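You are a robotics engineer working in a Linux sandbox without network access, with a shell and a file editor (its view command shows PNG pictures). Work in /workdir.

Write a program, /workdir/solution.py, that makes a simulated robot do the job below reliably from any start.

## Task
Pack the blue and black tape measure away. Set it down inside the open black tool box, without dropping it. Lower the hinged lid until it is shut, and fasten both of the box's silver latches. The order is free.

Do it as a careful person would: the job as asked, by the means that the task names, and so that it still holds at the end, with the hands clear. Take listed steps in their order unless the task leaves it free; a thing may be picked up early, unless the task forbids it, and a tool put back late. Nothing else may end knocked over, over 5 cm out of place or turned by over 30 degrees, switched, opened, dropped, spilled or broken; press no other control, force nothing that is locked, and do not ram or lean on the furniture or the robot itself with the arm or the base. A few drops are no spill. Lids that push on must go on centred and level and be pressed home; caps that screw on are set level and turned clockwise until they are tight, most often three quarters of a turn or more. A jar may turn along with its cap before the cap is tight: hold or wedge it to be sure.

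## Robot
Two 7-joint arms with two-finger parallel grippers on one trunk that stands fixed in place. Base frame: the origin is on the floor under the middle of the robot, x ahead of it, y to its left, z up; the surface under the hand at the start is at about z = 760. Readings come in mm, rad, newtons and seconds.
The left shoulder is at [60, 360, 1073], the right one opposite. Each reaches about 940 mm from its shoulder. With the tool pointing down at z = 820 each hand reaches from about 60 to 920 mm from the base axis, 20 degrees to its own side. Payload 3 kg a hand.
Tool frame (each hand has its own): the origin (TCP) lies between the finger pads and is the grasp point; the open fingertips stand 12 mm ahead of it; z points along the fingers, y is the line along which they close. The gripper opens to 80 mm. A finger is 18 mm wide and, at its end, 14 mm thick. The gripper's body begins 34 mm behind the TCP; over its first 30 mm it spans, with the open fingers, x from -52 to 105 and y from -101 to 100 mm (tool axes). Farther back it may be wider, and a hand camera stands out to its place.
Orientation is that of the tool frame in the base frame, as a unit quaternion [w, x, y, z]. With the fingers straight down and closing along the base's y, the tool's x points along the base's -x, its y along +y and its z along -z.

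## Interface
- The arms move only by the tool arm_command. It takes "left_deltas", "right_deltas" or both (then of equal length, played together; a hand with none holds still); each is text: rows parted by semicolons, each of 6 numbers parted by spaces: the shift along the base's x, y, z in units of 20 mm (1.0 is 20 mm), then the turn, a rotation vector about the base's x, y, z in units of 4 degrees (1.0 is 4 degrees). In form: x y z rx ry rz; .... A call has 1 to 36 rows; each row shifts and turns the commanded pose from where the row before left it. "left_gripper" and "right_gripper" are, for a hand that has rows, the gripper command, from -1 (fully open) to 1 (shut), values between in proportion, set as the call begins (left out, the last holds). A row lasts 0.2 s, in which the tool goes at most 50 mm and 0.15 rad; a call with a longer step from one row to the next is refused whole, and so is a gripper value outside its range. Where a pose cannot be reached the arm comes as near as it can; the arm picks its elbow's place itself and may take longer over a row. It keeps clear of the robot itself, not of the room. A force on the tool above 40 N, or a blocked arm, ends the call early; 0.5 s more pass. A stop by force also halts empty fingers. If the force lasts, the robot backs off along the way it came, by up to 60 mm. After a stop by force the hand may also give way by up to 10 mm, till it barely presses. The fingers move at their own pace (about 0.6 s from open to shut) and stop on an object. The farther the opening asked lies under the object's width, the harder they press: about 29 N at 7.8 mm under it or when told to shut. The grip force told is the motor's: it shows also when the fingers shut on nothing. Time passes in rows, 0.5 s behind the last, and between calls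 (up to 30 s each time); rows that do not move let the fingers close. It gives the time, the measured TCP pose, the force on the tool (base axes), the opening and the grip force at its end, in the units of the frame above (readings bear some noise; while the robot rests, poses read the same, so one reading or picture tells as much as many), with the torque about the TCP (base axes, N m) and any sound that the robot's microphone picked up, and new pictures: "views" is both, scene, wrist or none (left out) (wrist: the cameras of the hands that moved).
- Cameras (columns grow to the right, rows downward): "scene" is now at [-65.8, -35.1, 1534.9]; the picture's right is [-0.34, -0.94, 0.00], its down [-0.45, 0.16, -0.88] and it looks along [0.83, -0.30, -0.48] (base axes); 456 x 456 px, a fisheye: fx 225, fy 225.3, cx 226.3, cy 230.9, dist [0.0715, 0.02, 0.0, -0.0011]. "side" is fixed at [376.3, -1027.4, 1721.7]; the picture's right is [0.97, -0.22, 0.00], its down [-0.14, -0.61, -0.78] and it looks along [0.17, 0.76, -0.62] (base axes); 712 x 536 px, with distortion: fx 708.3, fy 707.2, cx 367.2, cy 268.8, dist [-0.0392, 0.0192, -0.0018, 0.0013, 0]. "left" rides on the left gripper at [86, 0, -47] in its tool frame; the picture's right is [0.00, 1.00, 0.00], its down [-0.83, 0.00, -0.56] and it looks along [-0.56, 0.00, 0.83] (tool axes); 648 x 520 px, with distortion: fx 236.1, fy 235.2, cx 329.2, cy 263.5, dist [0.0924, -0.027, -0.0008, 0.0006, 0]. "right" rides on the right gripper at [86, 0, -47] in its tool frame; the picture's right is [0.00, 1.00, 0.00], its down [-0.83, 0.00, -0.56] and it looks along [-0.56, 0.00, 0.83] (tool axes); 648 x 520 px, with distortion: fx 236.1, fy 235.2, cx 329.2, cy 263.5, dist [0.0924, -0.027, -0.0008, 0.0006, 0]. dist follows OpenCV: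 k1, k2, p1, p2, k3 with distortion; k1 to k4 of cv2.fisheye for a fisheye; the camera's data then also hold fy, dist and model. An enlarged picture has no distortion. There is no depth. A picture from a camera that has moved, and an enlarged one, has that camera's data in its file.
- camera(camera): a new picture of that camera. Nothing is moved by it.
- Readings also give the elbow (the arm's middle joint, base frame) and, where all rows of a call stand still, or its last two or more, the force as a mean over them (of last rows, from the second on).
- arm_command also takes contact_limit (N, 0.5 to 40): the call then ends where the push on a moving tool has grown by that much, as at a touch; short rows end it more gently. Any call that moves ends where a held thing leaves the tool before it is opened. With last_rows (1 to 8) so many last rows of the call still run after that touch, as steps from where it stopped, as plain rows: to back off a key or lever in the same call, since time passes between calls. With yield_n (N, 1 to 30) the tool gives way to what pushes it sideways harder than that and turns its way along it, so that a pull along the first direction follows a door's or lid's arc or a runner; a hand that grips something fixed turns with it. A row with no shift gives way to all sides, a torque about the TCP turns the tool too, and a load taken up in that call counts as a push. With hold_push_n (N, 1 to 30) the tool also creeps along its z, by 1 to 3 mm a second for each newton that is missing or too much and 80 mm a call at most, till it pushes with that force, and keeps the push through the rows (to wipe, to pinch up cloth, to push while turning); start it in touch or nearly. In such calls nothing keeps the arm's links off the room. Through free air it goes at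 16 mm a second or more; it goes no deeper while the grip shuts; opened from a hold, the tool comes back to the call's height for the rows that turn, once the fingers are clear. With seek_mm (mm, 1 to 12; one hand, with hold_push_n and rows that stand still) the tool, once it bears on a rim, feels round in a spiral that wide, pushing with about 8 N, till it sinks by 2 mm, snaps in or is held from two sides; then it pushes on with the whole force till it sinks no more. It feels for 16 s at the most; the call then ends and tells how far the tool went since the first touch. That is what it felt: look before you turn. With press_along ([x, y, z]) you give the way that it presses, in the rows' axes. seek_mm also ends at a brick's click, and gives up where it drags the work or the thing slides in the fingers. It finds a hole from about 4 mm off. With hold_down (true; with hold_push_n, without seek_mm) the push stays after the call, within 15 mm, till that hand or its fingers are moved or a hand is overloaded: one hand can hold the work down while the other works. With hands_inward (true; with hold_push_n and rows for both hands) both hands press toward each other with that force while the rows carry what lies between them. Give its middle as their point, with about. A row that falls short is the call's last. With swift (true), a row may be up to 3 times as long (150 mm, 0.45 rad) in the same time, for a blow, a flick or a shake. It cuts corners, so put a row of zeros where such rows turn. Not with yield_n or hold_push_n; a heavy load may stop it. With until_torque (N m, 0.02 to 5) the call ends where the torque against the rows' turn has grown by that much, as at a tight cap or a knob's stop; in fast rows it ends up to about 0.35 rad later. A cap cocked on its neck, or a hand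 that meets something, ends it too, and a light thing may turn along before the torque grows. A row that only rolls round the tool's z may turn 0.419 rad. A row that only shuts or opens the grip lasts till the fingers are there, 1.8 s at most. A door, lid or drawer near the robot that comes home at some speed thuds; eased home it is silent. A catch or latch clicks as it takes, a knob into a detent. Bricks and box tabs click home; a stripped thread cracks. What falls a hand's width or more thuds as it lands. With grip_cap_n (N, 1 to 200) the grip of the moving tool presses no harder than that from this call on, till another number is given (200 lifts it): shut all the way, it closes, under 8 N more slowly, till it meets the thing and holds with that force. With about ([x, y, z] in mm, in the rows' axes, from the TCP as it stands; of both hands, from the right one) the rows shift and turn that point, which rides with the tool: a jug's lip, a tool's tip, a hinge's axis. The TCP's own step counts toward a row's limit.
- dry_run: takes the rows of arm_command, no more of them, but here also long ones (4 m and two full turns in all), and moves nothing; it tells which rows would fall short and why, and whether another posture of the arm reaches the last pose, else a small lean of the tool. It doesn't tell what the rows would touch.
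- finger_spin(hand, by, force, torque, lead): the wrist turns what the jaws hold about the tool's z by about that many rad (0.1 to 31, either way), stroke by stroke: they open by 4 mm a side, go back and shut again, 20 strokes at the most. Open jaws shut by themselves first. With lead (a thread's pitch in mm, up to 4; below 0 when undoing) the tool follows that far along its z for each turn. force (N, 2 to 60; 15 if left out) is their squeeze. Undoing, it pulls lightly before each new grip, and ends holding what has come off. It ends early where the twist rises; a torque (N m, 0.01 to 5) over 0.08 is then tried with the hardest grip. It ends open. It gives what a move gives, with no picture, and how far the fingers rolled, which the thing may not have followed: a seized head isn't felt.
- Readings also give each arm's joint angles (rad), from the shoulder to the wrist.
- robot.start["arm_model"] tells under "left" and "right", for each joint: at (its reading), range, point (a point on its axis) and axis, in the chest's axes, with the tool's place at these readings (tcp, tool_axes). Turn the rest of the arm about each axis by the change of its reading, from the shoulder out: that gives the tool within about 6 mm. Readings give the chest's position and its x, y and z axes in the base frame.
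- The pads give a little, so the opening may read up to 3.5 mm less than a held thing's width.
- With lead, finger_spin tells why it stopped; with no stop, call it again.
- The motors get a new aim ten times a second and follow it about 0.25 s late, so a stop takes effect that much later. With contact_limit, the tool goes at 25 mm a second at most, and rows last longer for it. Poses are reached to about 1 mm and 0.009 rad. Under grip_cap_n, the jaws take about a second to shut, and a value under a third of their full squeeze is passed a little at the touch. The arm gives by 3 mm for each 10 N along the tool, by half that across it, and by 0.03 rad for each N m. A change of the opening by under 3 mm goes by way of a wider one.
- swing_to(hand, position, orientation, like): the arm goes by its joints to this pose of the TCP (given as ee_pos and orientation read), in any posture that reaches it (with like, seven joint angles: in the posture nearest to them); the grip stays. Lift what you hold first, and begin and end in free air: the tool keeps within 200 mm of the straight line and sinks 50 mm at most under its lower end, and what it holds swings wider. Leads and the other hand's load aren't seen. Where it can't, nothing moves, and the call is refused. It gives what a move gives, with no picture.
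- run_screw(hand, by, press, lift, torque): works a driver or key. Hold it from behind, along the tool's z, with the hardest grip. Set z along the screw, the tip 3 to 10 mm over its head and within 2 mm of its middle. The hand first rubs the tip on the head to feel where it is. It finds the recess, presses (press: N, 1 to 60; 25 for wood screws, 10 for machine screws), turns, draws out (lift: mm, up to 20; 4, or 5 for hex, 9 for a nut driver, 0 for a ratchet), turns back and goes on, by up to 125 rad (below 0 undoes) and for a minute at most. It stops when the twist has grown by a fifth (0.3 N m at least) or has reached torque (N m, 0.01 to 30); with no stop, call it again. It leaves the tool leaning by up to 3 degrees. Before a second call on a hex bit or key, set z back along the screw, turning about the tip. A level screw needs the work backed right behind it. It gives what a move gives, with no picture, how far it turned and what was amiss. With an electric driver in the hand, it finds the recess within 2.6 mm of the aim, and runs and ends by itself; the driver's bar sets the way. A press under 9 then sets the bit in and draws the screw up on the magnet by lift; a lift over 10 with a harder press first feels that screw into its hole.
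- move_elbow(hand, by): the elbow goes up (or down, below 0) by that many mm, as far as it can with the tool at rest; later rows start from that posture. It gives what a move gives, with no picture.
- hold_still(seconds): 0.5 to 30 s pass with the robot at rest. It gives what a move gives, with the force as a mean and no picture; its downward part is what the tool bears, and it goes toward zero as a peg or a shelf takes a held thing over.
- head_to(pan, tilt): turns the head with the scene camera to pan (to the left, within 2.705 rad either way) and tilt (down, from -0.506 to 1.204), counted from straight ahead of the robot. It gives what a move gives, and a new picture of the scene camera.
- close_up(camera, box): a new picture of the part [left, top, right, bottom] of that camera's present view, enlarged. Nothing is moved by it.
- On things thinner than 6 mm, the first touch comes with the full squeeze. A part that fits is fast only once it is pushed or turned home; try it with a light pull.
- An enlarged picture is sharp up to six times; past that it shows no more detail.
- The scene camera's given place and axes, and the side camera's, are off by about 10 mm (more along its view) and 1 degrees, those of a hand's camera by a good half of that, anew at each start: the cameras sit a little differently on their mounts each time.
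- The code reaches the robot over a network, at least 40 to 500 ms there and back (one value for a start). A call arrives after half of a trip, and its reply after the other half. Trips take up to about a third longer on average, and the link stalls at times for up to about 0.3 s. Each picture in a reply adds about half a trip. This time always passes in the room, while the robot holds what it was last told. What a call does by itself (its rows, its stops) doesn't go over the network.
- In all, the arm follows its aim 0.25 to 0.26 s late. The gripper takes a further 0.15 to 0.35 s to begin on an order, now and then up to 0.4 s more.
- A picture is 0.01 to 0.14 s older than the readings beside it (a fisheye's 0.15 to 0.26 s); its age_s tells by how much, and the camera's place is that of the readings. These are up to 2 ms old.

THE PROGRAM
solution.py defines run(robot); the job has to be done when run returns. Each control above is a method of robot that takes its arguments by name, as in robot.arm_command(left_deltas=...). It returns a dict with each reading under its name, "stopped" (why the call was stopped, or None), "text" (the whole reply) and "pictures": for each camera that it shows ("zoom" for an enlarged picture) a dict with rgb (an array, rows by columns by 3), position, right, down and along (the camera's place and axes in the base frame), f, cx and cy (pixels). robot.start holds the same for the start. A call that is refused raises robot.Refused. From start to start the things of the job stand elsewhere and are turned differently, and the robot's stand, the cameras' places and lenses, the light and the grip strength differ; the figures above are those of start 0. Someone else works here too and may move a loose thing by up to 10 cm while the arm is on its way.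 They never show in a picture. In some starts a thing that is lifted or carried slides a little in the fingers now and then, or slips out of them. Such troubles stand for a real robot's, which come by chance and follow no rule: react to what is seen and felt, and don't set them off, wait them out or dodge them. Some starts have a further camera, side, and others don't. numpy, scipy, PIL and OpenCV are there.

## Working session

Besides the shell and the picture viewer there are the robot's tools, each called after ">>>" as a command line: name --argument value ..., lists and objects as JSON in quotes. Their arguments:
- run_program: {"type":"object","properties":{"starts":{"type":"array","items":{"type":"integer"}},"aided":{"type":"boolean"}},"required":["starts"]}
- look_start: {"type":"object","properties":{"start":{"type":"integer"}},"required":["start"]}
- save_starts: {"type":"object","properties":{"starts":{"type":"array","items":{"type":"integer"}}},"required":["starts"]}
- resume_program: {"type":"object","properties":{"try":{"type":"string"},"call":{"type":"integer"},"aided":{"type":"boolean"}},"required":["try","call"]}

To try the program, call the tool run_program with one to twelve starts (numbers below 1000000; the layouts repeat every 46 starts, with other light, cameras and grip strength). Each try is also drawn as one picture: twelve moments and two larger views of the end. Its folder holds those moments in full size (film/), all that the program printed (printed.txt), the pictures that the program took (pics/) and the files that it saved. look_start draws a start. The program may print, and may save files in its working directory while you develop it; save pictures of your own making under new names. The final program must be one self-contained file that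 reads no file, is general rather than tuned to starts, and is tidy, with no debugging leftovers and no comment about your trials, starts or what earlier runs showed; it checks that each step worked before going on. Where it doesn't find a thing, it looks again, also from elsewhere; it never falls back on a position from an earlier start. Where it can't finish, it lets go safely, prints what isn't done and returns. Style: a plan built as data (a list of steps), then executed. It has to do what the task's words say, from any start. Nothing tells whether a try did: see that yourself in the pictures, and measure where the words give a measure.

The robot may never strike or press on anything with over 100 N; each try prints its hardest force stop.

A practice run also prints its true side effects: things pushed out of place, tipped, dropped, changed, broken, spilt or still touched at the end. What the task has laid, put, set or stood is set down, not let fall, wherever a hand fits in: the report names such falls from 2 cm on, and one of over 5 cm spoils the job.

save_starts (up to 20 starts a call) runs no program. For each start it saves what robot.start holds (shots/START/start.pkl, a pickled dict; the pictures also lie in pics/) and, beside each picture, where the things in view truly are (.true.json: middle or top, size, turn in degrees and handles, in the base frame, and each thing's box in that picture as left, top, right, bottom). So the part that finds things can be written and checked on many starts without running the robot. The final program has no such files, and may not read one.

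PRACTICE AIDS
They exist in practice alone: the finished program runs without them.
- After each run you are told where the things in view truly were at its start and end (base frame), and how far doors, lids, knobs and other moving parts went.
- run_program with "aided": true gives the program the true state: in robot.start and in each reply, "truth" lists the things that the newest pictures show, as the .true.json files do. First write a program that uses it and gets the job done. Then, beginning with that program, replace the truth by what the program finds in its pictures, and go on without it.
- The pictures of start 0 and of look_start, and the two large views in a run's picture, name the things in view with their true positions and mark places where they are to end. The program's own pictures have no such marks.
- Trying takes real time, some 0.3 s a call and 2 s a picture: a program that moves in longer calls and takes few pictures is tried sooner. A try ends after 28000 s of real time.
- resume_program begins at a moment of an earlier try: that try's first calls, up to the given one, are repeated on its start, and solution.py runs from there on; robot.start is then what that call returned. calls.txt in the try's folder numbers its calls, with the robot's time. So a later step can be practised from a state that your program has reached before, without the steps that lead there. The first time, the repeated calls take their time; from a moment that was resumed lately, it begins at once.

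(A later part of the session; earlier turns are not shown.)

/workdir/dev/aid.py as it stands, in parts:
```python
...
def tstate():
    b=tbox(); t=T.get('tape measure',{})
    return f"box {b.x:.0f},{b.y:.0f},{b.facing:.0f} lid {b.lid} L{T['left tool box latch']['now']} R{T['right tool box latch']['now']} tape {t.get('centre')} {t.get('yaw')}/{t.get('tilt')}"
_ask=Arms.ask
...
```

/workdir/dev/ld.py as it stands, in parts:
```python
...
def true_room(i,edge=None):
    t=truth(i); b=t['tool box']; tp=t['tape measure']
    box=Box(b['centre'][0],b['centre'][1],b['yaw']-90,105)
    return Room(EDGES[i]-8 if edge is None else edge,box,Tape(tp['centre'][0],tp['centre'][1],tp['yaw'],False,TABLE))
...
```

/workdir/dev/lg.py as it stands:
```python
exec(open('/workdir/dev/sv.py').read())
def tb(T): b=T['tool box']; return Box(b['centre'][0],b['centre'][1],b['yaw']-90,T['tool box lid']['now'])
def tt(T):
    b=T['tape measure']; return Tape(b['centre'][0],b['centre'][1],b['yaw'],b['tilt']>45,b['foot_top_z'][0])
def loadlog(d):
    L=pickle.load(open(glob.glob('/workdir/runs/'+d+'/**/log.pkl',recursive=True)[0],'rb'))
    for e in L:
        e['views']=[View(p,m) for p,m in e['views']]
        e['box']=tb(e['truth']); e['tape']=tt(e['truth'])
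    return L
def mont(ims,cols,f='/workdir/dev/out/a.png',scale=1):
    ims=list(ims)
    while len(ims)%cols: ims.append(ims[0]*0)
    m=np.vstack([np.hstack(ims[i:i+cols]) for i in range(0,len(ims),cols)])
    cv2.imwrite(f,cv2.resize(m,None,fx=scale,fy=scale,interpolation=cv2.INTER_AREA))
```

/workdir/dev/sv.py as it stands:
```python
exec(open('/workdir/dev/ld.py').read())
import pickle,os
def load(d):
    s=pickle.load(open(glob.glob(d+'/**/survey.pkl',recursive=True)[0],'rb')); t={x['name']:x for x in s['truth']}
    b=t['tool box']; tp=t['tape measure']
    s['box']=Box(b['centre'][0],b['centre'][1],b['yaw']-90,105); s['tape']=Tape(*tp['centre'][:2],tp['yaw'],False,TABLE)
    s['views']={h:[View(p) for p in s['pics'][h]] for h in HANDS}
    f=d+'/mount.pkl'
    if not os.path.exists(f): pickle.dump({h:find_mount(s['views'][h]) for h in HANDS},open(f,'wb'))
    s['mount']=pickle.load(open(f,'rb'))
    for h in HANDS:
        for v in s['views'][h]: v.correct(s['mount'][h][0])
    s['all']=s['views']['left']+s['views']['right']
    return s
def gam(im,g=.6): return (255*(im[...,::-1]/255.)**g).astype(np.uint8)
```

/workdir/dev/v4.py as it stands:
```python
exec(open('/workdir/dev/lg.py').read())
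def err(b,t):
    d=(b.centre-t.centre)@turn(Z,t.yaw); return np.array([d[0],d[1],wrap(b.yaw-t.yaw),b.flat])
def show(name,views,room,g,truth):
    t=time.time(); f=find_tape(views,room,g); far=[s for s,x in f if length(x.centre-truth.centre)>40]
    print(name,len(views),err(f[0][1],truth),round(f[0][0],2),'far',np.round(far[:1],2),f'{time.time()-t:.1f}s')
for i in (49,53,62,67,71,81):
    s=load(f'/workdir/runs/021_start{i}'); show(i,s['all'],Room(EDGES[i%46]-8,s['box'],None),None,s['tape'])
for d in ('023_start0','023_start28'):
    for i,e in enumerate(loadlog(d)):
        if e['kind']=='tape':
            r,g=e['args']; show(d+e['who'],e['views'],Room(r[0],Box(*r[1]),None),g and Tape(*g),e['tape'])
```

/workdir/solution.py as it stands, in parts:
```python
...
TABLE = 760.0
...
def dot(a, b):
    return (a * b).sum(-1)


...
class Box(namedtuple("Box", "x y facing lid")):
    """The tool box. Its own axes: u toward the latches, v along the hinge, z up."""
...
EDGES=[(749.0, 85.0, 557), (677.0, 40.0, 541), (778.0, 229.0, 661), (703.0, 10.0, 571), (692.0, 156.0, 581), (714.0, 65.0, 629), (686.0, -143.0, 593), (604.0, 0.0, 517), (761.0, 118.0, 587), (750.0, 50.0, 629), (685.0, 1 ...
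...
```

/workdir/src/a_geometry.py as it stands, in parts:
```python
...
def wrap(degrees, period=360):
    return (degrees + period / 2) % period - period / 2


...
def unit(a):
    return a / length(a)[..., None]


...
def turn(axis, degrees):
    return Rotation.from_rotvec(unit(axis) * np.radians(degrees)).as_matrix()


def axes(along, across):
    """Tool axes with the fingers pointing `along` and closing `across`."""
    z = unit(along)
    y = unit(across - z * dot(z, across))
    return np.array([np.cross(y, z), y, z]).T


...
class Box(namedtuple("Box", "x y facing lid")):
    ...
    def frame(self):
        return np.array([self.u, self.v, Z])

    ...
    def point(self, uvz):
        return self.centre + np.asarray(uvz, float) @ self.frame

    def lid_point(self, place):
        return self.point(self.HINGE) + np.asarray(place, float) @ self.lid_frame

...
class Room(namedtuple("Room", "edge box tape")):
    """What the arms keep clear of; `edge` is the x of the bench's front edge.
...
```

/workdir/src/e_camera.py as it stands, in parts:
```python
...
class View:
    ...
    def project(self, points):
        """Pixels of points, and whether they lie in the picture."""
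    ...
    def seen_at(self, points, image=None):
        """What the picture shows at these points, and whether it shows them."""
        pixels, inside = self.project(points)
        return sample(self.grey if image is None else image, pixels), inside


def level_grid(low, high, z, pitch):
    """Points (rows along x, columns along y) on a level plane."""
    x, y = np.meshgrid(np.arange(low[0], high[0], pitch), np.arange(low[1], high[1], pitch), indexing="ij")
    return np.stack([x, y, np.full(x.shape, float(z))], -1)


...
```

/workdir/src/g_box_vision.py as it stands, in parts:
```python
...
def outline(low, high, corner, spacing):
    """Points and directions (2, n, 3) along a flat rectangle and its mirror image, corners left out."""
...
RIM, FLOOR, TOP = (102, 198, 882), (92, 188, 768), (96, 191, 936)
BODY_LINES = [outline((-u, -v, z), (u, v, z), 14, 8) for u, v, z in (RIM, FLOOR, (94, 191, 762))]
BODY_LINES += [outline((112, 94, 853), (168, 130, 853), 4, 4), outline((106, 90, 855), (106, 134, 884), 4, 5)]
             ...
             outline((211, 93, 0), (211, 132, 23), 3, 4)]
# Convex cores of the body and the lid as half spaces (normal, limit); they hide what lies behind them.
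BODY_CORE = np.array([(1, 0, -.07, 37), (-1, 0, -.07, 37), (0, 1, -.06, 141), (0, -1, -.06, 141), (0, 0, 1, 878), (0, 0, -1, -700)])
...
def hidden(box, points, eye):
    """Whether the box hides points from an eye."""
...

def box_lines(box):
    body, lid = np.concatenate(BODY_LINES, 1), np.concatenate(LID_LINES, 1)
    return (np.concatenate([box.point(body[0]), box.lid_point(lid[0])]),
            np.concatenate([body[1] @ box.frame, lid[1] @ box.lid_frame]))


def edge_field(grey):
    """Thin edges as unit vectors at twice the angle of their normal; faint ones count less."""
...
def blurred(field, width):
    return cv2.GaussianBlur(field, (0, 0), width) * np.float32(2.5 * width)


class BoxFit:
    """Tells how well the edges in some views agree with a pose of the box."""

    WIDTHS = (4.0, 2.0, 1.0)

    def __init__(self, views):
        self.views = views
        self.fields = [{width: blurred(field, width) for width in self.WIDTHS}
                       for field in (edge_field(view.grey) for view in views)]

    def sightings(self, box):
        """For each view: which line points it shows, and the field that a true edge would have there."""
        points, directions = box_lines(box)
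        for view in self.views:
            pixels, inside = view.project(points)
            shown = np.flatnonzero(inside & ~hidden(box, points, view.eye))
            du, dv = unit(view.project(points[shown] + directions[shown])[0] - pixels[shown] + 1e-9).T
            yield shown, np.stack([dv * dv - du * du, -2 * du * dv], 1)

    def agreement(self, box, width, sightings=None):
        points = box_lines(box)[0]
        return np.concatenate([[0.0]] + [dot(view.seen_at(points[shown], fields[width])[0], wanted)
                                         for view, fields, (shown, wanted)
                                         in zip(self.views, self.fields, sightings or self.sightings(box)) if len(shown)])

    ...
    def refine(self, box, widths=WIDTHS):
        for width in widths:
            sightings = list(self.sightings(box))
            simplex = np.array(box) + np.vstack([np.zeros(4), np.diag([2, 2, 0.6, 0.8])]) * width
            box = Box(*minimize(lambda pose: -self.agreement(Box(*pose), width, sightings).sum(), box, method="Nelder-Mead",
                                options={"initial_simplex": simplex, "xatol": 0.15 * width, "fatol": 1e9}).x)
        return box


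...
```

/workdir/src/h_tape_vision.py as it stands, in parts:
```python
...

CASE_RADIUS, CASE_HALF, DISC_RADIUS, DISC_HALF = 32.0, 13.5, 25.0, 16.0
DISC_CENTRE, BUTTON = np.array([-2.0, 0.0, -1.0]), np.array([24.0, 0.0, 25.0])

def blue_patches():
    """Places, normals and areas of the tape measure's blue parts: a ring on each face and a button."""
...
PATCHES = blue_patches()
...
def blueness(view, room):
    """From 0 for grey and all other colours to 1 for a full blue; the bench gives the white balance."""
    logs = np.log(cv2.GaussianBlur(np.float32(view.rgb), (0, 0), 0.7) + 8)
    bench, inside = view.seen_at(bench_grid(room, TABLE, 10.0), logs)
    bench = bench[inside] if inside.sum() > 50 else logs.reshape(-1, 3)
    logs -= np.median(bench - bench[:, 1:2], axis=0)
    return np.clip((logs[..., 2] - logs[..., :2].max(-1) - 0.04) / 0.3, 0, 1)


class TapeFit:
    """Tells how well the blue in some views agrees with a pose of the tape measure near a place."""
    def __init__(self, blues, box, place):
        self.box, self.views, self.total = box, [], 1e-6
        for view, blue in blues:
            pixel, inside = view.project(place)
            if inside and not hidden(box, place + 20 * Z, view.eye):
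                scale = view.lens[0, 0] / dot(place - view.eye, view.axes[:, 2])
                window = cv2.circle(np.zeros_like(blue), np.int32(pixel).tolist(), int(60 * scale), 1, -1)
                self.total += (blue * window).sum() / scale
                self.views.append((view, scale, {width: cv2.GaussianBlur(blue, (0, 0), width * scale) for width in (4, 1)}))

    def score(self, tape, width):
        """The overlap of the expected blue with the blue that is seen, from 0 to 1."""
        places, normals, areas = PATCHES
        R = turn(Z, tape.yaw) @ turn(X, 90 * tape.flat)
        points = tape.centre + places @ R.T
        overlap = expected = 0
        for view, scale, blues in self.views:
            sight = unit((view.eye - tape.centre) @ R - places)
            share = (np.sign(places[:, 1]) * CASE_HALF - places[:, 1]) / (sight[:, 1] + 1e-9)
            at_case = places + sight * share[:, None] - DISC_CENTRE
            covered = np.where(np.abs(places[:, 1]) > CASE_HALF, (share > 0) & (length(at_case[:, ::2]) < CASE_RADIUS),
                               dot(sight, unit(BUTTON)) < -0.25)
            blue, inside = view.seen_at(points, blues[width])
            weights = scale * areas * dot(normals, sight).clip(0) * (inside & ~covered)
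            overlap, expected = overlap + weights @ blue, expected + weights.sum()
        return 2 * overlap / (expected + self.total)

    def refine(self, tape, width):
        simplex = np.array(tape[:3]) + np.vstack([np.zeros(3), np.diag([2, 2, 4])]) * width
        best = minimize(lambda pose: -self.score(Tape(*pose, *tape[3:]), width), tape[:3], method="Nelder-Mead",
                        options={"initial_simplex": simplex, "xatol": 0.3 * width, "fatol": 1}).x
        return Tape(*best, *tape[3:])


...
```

View /workdir/dev/out/a.png

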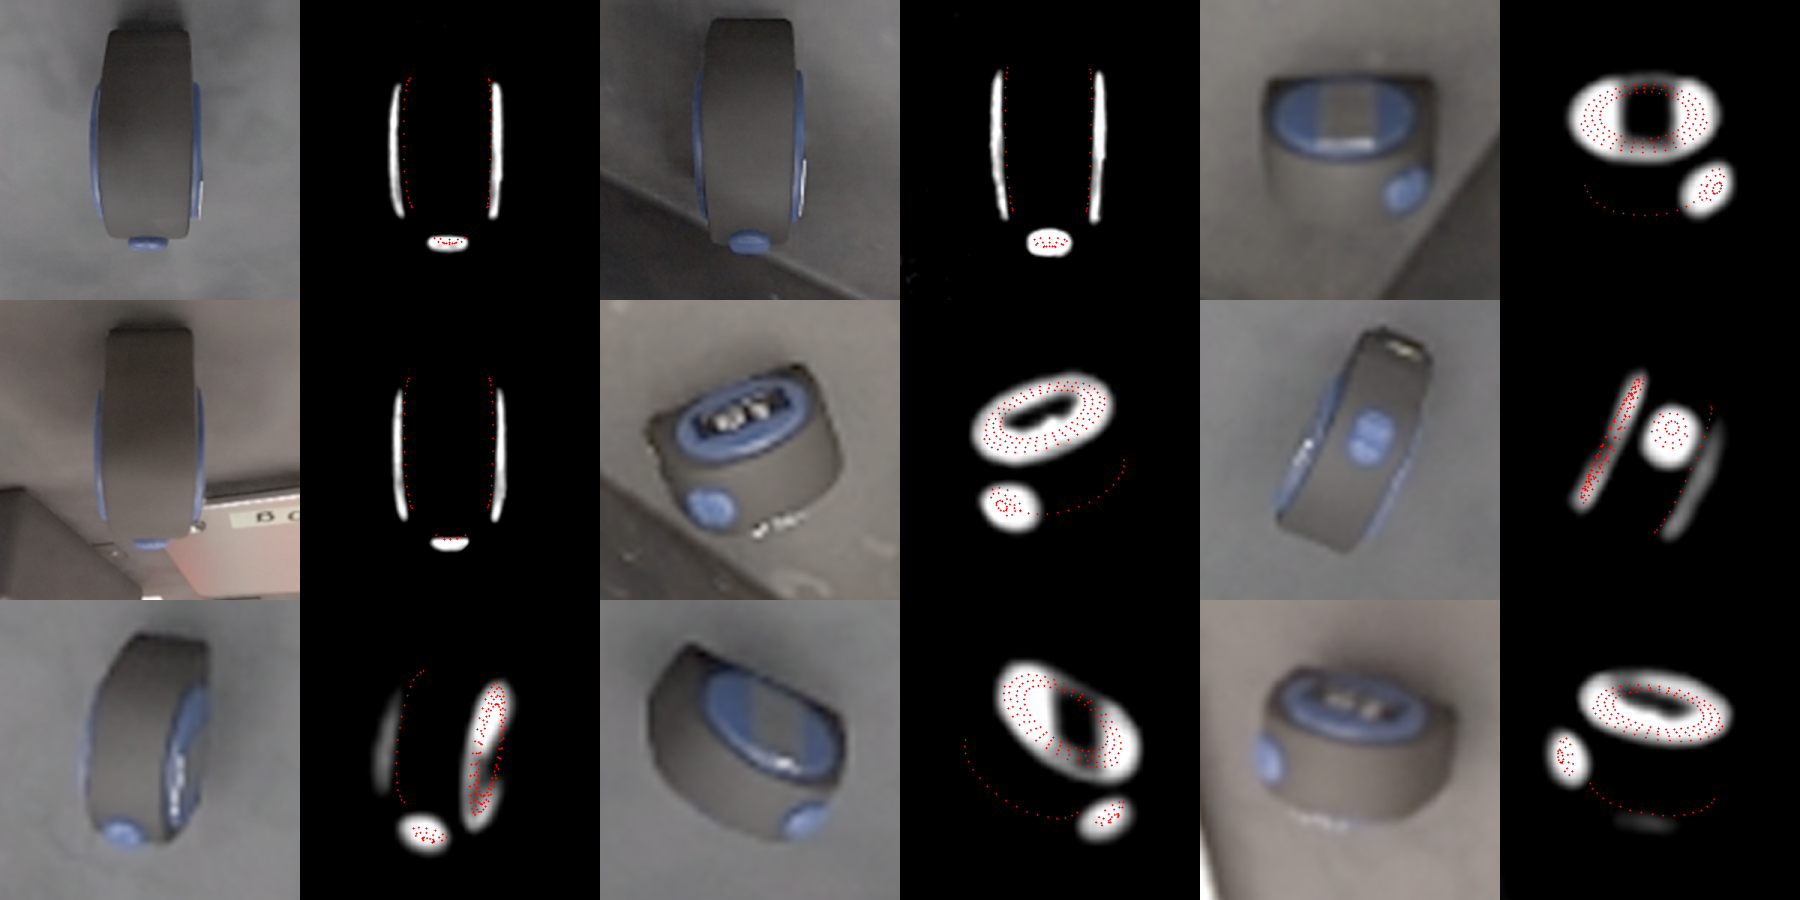

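```bash
cd /workdir; python3 - <<'E'
s=open('src/h_tape_vision.py').read()
s=s.replace('''        self.box, self.views, self.total = box, [], 1e-6
        for view, blue in blues:
            pixel, inside = view.project(place)
            if inside and not hidden(box, place + 20 * Z, view.eye):
                scale = view.lens[0, 0] / dot(place - view.eye, view.axes[:, 2])
                window = cv2.circle(np.zeros_like(blue), np.int32(pixel).tolist(), int(60 * scale), 1, -1)
                self.total += (blue * window).sum() / scale
                self.views.append((view, scale, {width: cv2.GaussianBlur(blue, (0, 0), width * scale) for width in (4, 1)}))
''','''        self.views = []
        for view, blue in blues:
            if view.project(place)[1] and not hidden(box, place + 20 * Z, view.eye):
                scale = view.lens[0, 0] / dot(place - view.eye, view.axes[:, 2])
                around = cv2.boxFilter(blue, -1, (int(110 * scale),) * 2, normalize=False) / np.float32(scale)
                self.views.append((view, scale, around, {width: cv2.GaussianBlur(blue, (0, 0), width * scale) for width in (4, 1)}))
''')
s=s.replace('''        overlap = expected = 0
        for view, scale, blues in self.views:''','''        overlap, total = 0, 1e-6
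        for view, scale, around, blues in self.views:''')
s=s.replace('''            overlap, expected = overlap + weights @ blue, expected + weights.sum()
        return 2 * overlap / (expected + self.total)''','''            overlap += weights @ blue
            total += weights.sum() + max(view.seen_at(tape.centre, around)[0], weights @ blue)
        return 2 * overlap / total''')
s=s.replace("- 0.04) / 0.3, 0, 1)","- 0.03) / 0.5, 0, 1)")
open('src/h_tape_vision.py','w').write(s)
E
cat > dev/v6.py <<'E'
exec(open('/workdir/dev/lg.py').read())
D=[]
for i in (49,53,62,67,71,81):
    s=load(f'/workdir/runs/021_start{i}'); D.append((s['all'],Room(EDGES[i%46]-8,s['box'],None),s['tape']))
for d in ('023_start0','023_start28'):
    for i,e in enumerate(loadlog(d)):
        if e['kind']=='tape':
            r,g=e['args']; D.append((e['views'],Room(r[0],Box(*r[1]),None),e['tape']))
F=[(TapeFit([(v,blueness(v,r)) for v in vs],r.box,t.centre),t) for vs,r,t in D]
def setp(p):
    global CASE_HALF,DISC_HALF,DISC_RADIUS,DISC_CENTRE,BUTTON,PATCHES
    CASE_HALF,DISC_HALF,DISC_RADIUS=p[:3]; DISC_CENTRE=np.array([p[3],0,p[4]]); BUTTON=np.array([p[5],0,p[6]]); PATCHES=blue_patches()
p=np.array([14.5,18,25,-2,-1,24,25.]); T=[t for f,t in F]
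for it in range(3):
    def c(p): setp(p); return -np.mean([f.score(t,1) for (f,_),t in zip(F,T)])
    p=minimize(c,p,method='Nelder-Mead',options=dict(initial_simplex=p+np.vstack([np.zeros(7),np.eye(7)]),xatol=.1,fatol=1)).x; print(p,c(p))
    T=[f.refine(t,1) for f,t in F]
    E=np.array([(a.centre-t.centre)@turn(Z,t.yaw)+[0,0,wrap(a.yaw-t.yaw)] for a,(f,t) in zip(T,F)]); print(E.mean(0),E.std(0))
print(E,[round(float(f.score(t,1)),2) for (f,_),t in zip(F,T)])
E
python3 dev/v6.py
```

```text
Traceback (most recent call last):
  File "/workdir/dev/v6.py", line 16, in <module>
    p=minimize(c,p,method='Nelder-Mead',options=dict(initial_simplex=p+np.vstack([np.zeros(7),np.eye(7)]),xatol=.1,fatol=1)).x; print(p,c(p))
      ~~~~~~~~^^^^^^^^^^^^^^^^^^^^^^^^^^^^^^^^^^^^^^^^^^^^^^^^^^^^^^^^^^^^^^^^^^^^^^^^^^^^^^^^^^^^^^^^^^^^^^^^^^^^^^^^^^^^^^
  File "/workdir/dev/v6.py", line 15, in c
    def c(p): setp(p); return -np.mean([f.score(t,1) for (f,_),t in zip(F,T)])
                                        ~~~~~~~^^^^^
  File "/workdir/src/h_tape_vision.py", line 63, in score
    total += weights.sum() + max(view.seen_at(tape.centre, around)[0], weights @ blue)
                                 ~~~~~~~~~~~~^^^^^^^^^^^^^^^^^^^^^
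  File "/workdir/src/e_camera.py", line 60, in seen_at
    return sample(self.grey if image is None else image, pixels), inside
           ~~~~~~^^^^^^^^^^^^^^^^^^^^^^^^^^^^^^^^^^^^^^^^^^^^^^^
  File "/workdir/src/e_camera.py", line 18, in sample
    return values.reshape(-1, *image.shape[2:])[:len(flat)].reshape(*pixels.shape[:-1], *image.shape[2:])
           ~~~~~~~~~~~~~~~~~~~~~~~~~~~~~~~~~~~~~~~~~~~~~~~~~~~~~~~~^^^^^^^^^^^^^^^^^^^^^^^^^^^^^^^^^^^^^^
TypeError: reshape() takes exactly 1 argument (0 given)
```

```bash
cd /workdir; sed -i 's/\[:len(flat)\].reshape(\*pixels.shape\[:-1\], \*image.shape\[2:\])/[:len(flat)].reshape(pixels.shape[:-1] + image.shape[2:])/' src/e_camera.py; python3 dev/v6.py
```

```text
[14.52 18.9  20.73 -1.95  4.89 21.81 28.15] -0.43362085372754855
[ 0.73 -0.73 -0.46] [0.65 0.59 0.93]
[14.67 18.99 19.95 -2.39  4.71 21.48 28.59] -0.4446386474693858
[ 0.91 -0.7  -0.38] [0.85 0.65 0.75]
[14.63 19.05 19.54 -2.63  4.88 20.78 29.56] -0.45141761749857684
[ 1.11 -0.69 -0.48] [1.04 0.65 0.68]
[[ 1.6  -0.4   0.  ]
 [ 0.96 -0.41 -1.09]
 [ 2.8  -1.13 -1.01]
 [ 1.14 -1.58 -1.36]
 [ 1.92 -0.84  1.08]
 [ 0.32  0.08 -1.05]
 [ 2.52 -1.89 -0.34]
 [-1.11 -0.82 -0.44]
 [ 0.51 -0.24 -0.61]
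 [ 1.52 -1.23  0.19]
 [ 0.04 -0.27 -1.12]
 [ 1.09  0.43 -0.01]] [0.39, 0.39, 0.39, 0.39, 0.47, 0.43, 0.4, 0.56, 0.51, 0.44, 0.55, 0.52]
```

```bash
cd /workdir; sed -i 's/= 32.0, 13.5, 25.0, 16.0/= 32.0, 14.6, 24.5, 18.4/; s/np.array(\[-2.0, 0.0, -1.0\]), np.array(\[24.0, 0.0, 25.0\])/np.array([-1.5, 0.0, 1.0]), np.array([23.0, 0.0, 27.0])/; s#- 0.03) / 0.5, 0, 1)#- 0.03) / 0.35, 0, 1)#' src/h_tape_vision.py; python3 dev/v4.py
```

```text
49 10 [-0.12 -0.72 -0.29  0.  ] 0.43 far [0.23] 18.8s
53 10 [-0.42 -0.42  0.15  0.  ] 0.43 far [0.23] 22.2s
62 10 [ 1.37 -1.15 -0.02  0.  ] 0.43 far [0.23] 21.9s
67 10 [-1.38 -1.4  -1.85  0.  ] 0.44 far [0.22] 21.5s
71 10 [ 0.01 -0.33  0.82  0.  ] 0.52 far [0.23] 16.2s
81 10 [-0.59  0.51 -2.11  0.  ] 0.46 far [0.24] 17.5s
023_start0survey 10 [ 0.32 -1.6  -0.56  0.  ] 0.45 far [0.23] 19.1s
023_start0pack_tape 1 [-0.56 -0.8  -0.47  0.  ] 0.61 far [] 0.6s
023_start0pack_tape 3 [-0.94 -0.13 -0.44  0.  ] 0.57 far [] 1.2s
023_start28survey 10 [ 1.   -0.94  1.12  0.  ] 0.48 far [0.24] 16.2s
023_start28pack_tape 1 [ 0.69 -0.32 -1.04  0.  ] 0.5 far [] 0.7s
023_start28pack_tape 3 [-0.82  0.55 -0.1   0.  ] 0.56 far [] 1.6s
```

```bash
cd /workdir; cat >> src/g_box_vision.py <<'E'
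def latch_stands_off(views, box, end):
    """Whether the views show this latch's plate standing out from the box."""
    fields = [blurred(edge_field(view.grey), 1.5) for view in views]
    marks, directions = outline((14, -18, 0), (58, 18, 0), 3, 3)
    marks, directions = marks[marks[:, 0] > 15], directions[marks[:, 0] > 15]
    best = 0
    for angle in range(0, 61, 10):
        R = box.frame.T @ turn(Y, -angle)
        points = box.point((110, end * box.LATCH_V, 853)) + marks @ R.T
        values = []
        for view, field in zip(views, fields):
            shown, wanted = sighting(view, box, points, directions @ R.T)
            values += list(dot(view.seen_at(points, field)[0][shown], wanted))
        best = max(best, np.sum(values) / (len(values) + 10))
    return best


def find_edge(views, box):
    """The x of the bench's front edge: the longest line at its height in front of the box."""
    grid = level_grid((box.x - 330, -700), (box.x - 20, 700), TABLE, 2.0)
    votes = 0
    for view in views:
        plan, inside = view.seen_at(grid)
        inside = cv2.erode(np.float32(inside & ~hidden(box, grid, view.eye)), np.ones((7, 7)))
        votes = votes - blurred(edge_field(plan)[..., 0] * inside, 1.5).sum(1)
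    return grid[votes.argmax(), 0, 0], votes


E
python3 - <<'E'
s=open('/workdir/src/g_box_vision.py').read()
old=s[s.index("    def sightings(self, box):"):s.index("    def agreement(")]
s=s.replace(old,'''    def sightings(self, box):
        return [sighting(view, box, *box_lines(box)) for view in self.views]

''')
s=s.replace('''class BoxFit:''','''def sighting(view, box, points, directions):
    """Which of the points on lines a view shows, and the field that true edges would have there."""
    pixels, inside = view.project(points)
    shown = np.flatnonzero(inside & ~hidden(box, points, view.eye))
    du, dv = unit(view.project(points[shown] + directions[shown])[0] - pixels[shown] + 1e-9).T
    return shown, np.stack([dv * dv - du * du, -2 * du * dv], 1)


class BoxFit:''').replace("list(self.sightings(box))","self.sightings(box)")
s=s.replace('''def box_lines(box):
    body, lid = np.concatenate(BODY_LINES, 1), np.concatenate(LID_LINES, 1)
    return (np.concatenate([box.point(body[0]), box.lid_point(lid[0])]),
            np.concatenate([body[1] @ box.frame, lid[1] @ box.lid_frame]))''','''def box_lines(box):
    return (np.concatenate([box.point(BODY_LINES[0]), box.lid_point(LID_LINES[0])]),
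            np.concatenate([BODY_LINES[1] @ box.frame, LID_LINES[1] @ box.lid_frame]))''')
old=s[s.index("BODY_LINES = ["):s.index("# Convex cores")]
s=s.replace(old,'''BODY_LINES = np.concatenate([outline((-u, -v, z), (u, v, z), 14, 8) for u, v, z in (RIM, FLOOR, (94, 191, 762))] + [
    outline((112, 94, 853), (168, 130, 853), 4, 4), outline((106, 90, 855), (106, 134, 884), 4, 5)], 1)
LID_LINES = np.concatenate([
    outline((4, -197, 0), (208, 197, 0), 14, 8), outline((10, -191, 52), (202, 191, 52), 14, 8),
    outline((42, 100, 55), (170, 179, 55), 8, 8), outline((96, -60, 80), (116, 60, 80), 9, 6),
    outline((211, 93, 0), (211, 132, 23), 3, 4)], 1)
''')
open('/workdir/src/g_box_vision.py','w').write(s)
E
cat > dev/v7.py <<'E'
exec(open('/workdir/dev/lg.py').read())
def edge(vs,box,i):
    x,votes=find_edge(vs,box); k=votes.argmax(); o=votes.copy(); o[max(k-6,0):k+7]=0
    print(i,'edge',x-(EDGES[i%46]-8),votes.max().round(),o.max().round())
for i in (49,53,62,67,71,81):
    s=load(f'/workdir/runs/021_start{i}'); edge(s['all'],s['box'],i); print(s['mount'])
for d,i in (('023_start0',0),('023_start28',28)):
    L=loadlog(d); edge(L[0]['views'],L[0]['box'],i); print(L[0]['views'][0].__dict__.get('eye'))
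    for e in L:
        if e['who']=='inspect': print(e['box'].lid,[(e['truth'][n+' tool box latch']['now'],round(float(latch_stands_off(e['views'],e['box'],k)),2)) for n,k in (('right',1),('left',-1))])
E
python3 dev/v7.py
```

```text
49 edge 6.0 3247.0 1419.0
{'left': (array([-1.1 ,  5.13, -1.89, -0.36,  0.15,  0.42]), 476), 'right': (array([ 0.98, -1.16,  5.67,  0.02,  0.56,  0.37]), 664)}
53 edge 11.0 1672.0 1372.0
{'left': (array([-0.44, -5.56,  8.69,  0.15, -0.43, -0.1 ]), 549), 'right': (array([-0.  ,  2.65, -7.53,  0.07, -0.14, -0.04]), 416)}
62 edge 1.0 3279.0 1341.0
{'left': (array([-5.  ,  1.06, -2.59, -0.25, -0.24,  0.  ]), 493), 'right': (array([-1.35, -1.16,  7.05, -0.81, -0.85,  0.12]), 344)}
67 edge -20.0 3096.0 1224.0
{'left': (array([ 0.04, -6.8 , -3.36,  0.72, -0.33, -0.09]), 357), 'right': (array([ 7.99,  6.43,  2.04, -0.24,  0.32, -0.34]), 314)}
71 edge 8.0 4653.0 1744.0
{'left': (array([ 1.71,  8.09, 10.63, -0.12, -0.26,  0.13]), 635), 'right': (array([-2.58,  1.29, -5.06, -0.56, -0.54,  0.06]), 490)}
81 edge 1.0 2552.0 1247.0
{'left': (array([-0.46, -1.97,  2.05, -0.18,  0.14, -0.04]), 408), 'right': (array([-0.7 , -3.79,  3.29, -0.33,  0.34, -0.05]), 605)}
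0 edge 22.0 4860.0 1340.0
[ 687.06  -82.25 1312.08]
105.0 [(90.0, 0.79), (90.0, 0.69)]
105.0 [(90.0, 0.63), (90.0, 0.78)]
105.0 [(90.0, 0.72), (90.0, 0.63)]
-0.0 [(90.0, 0.58), (90.0, 0.61)]
-0.0 [(0.0, 0.03), (0.0, 0.12)]
-0.0 [(0.0, 0.22), (0.0, 0.2)]
28 edge -2.0 3580.0 1544.0
[ 685.04  -86.79 1302.01]
105.0 [(90.0, 0.76), (90.0, 0.72)]
105.0 [(90.0, 0.77), (90.0, 0.71)]
-0.0 [(90.0, 0.69), (90.0, 0.79)]
-0.0 [(90.0, 0.55), (90.0, 0.53)]
-0.0 [(90.0, 0.5), (90.0, 0.5)]
-0.0 [(0.0, 0.0), (0.0, 0.0)]
-0.0 [(0.0, 0.0), (0.0, 0.0)]
```

```bash
cd /workdir; cat > dev/v8.py <<'E'
exec(open('/workdir/dev/lg.py').read())
def plan(vs,box,i):
    x,_=find_edge(vs,box); print(i,box,true_room(i%46).box,x)
    grid=level_grid((400,-900),(1000,900),TABLE,2.); P=[]
    for v in vs:
        p,ins=v.seen_at(grid,v.rgb); ins&=~hidden(box,grid,v.eye); p=np.float32(p); p[~ins]=np.nan; P.append(p)
    im=gam(np.uint8(np.nan_to_num(np.nanmedian(P,0)))).copy(); im[int((x-400)/2),::6]=(0,0,255); return im
import warnings; warnings.simplefilter('ignore')
ims=[]
for i in (49,53,67,71):
    s=load(f'/workdir/runs/021_start{i}'); ims.append(plan(s['all'],s['box'],i))
for d,i in (('023_start0',0),('023_start28',28)):
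    L=loadlog(d); ims.append(plan(L[0]['views'],L[0]['box'],i))
mont(ims,2)
E
python3 dev/v8.py
```

```text
49 Box(x=703.0, y=10.0, facing=-2.0, lid=105) Box(x=703.0, y=10.0, facing=-2.0, lid=105) 569.0
53 Box(x=604.0, y=0.0, facing=2.0, lid=105) Box(x=604.0, y=0.0, facing=2.0, lid=105) 520.0
67 Box(x=753.0, y=239.0, facing=1.0, lid=105) Box(x=753.0, y=239.0, facing=1.0, lid=105) 571.0
71 Box(x=803.0, y=289.0, facing=-185.0, lid=105) Box(x=803.0, y=289.0, facing=-185.0, lid=105) 621.0
0 Box(x=749.0, y=85.0, facing=-178.0, lid=105.0) Box(x=749.0, y=85.0, facing=-178.0, lid=105) 571.0
28 Box(x=737.0, y=204.0, facing=0.0, lid=105.0) Box(x=737.0, y=204.0, facing=0.0, lid=105) 571.0
```

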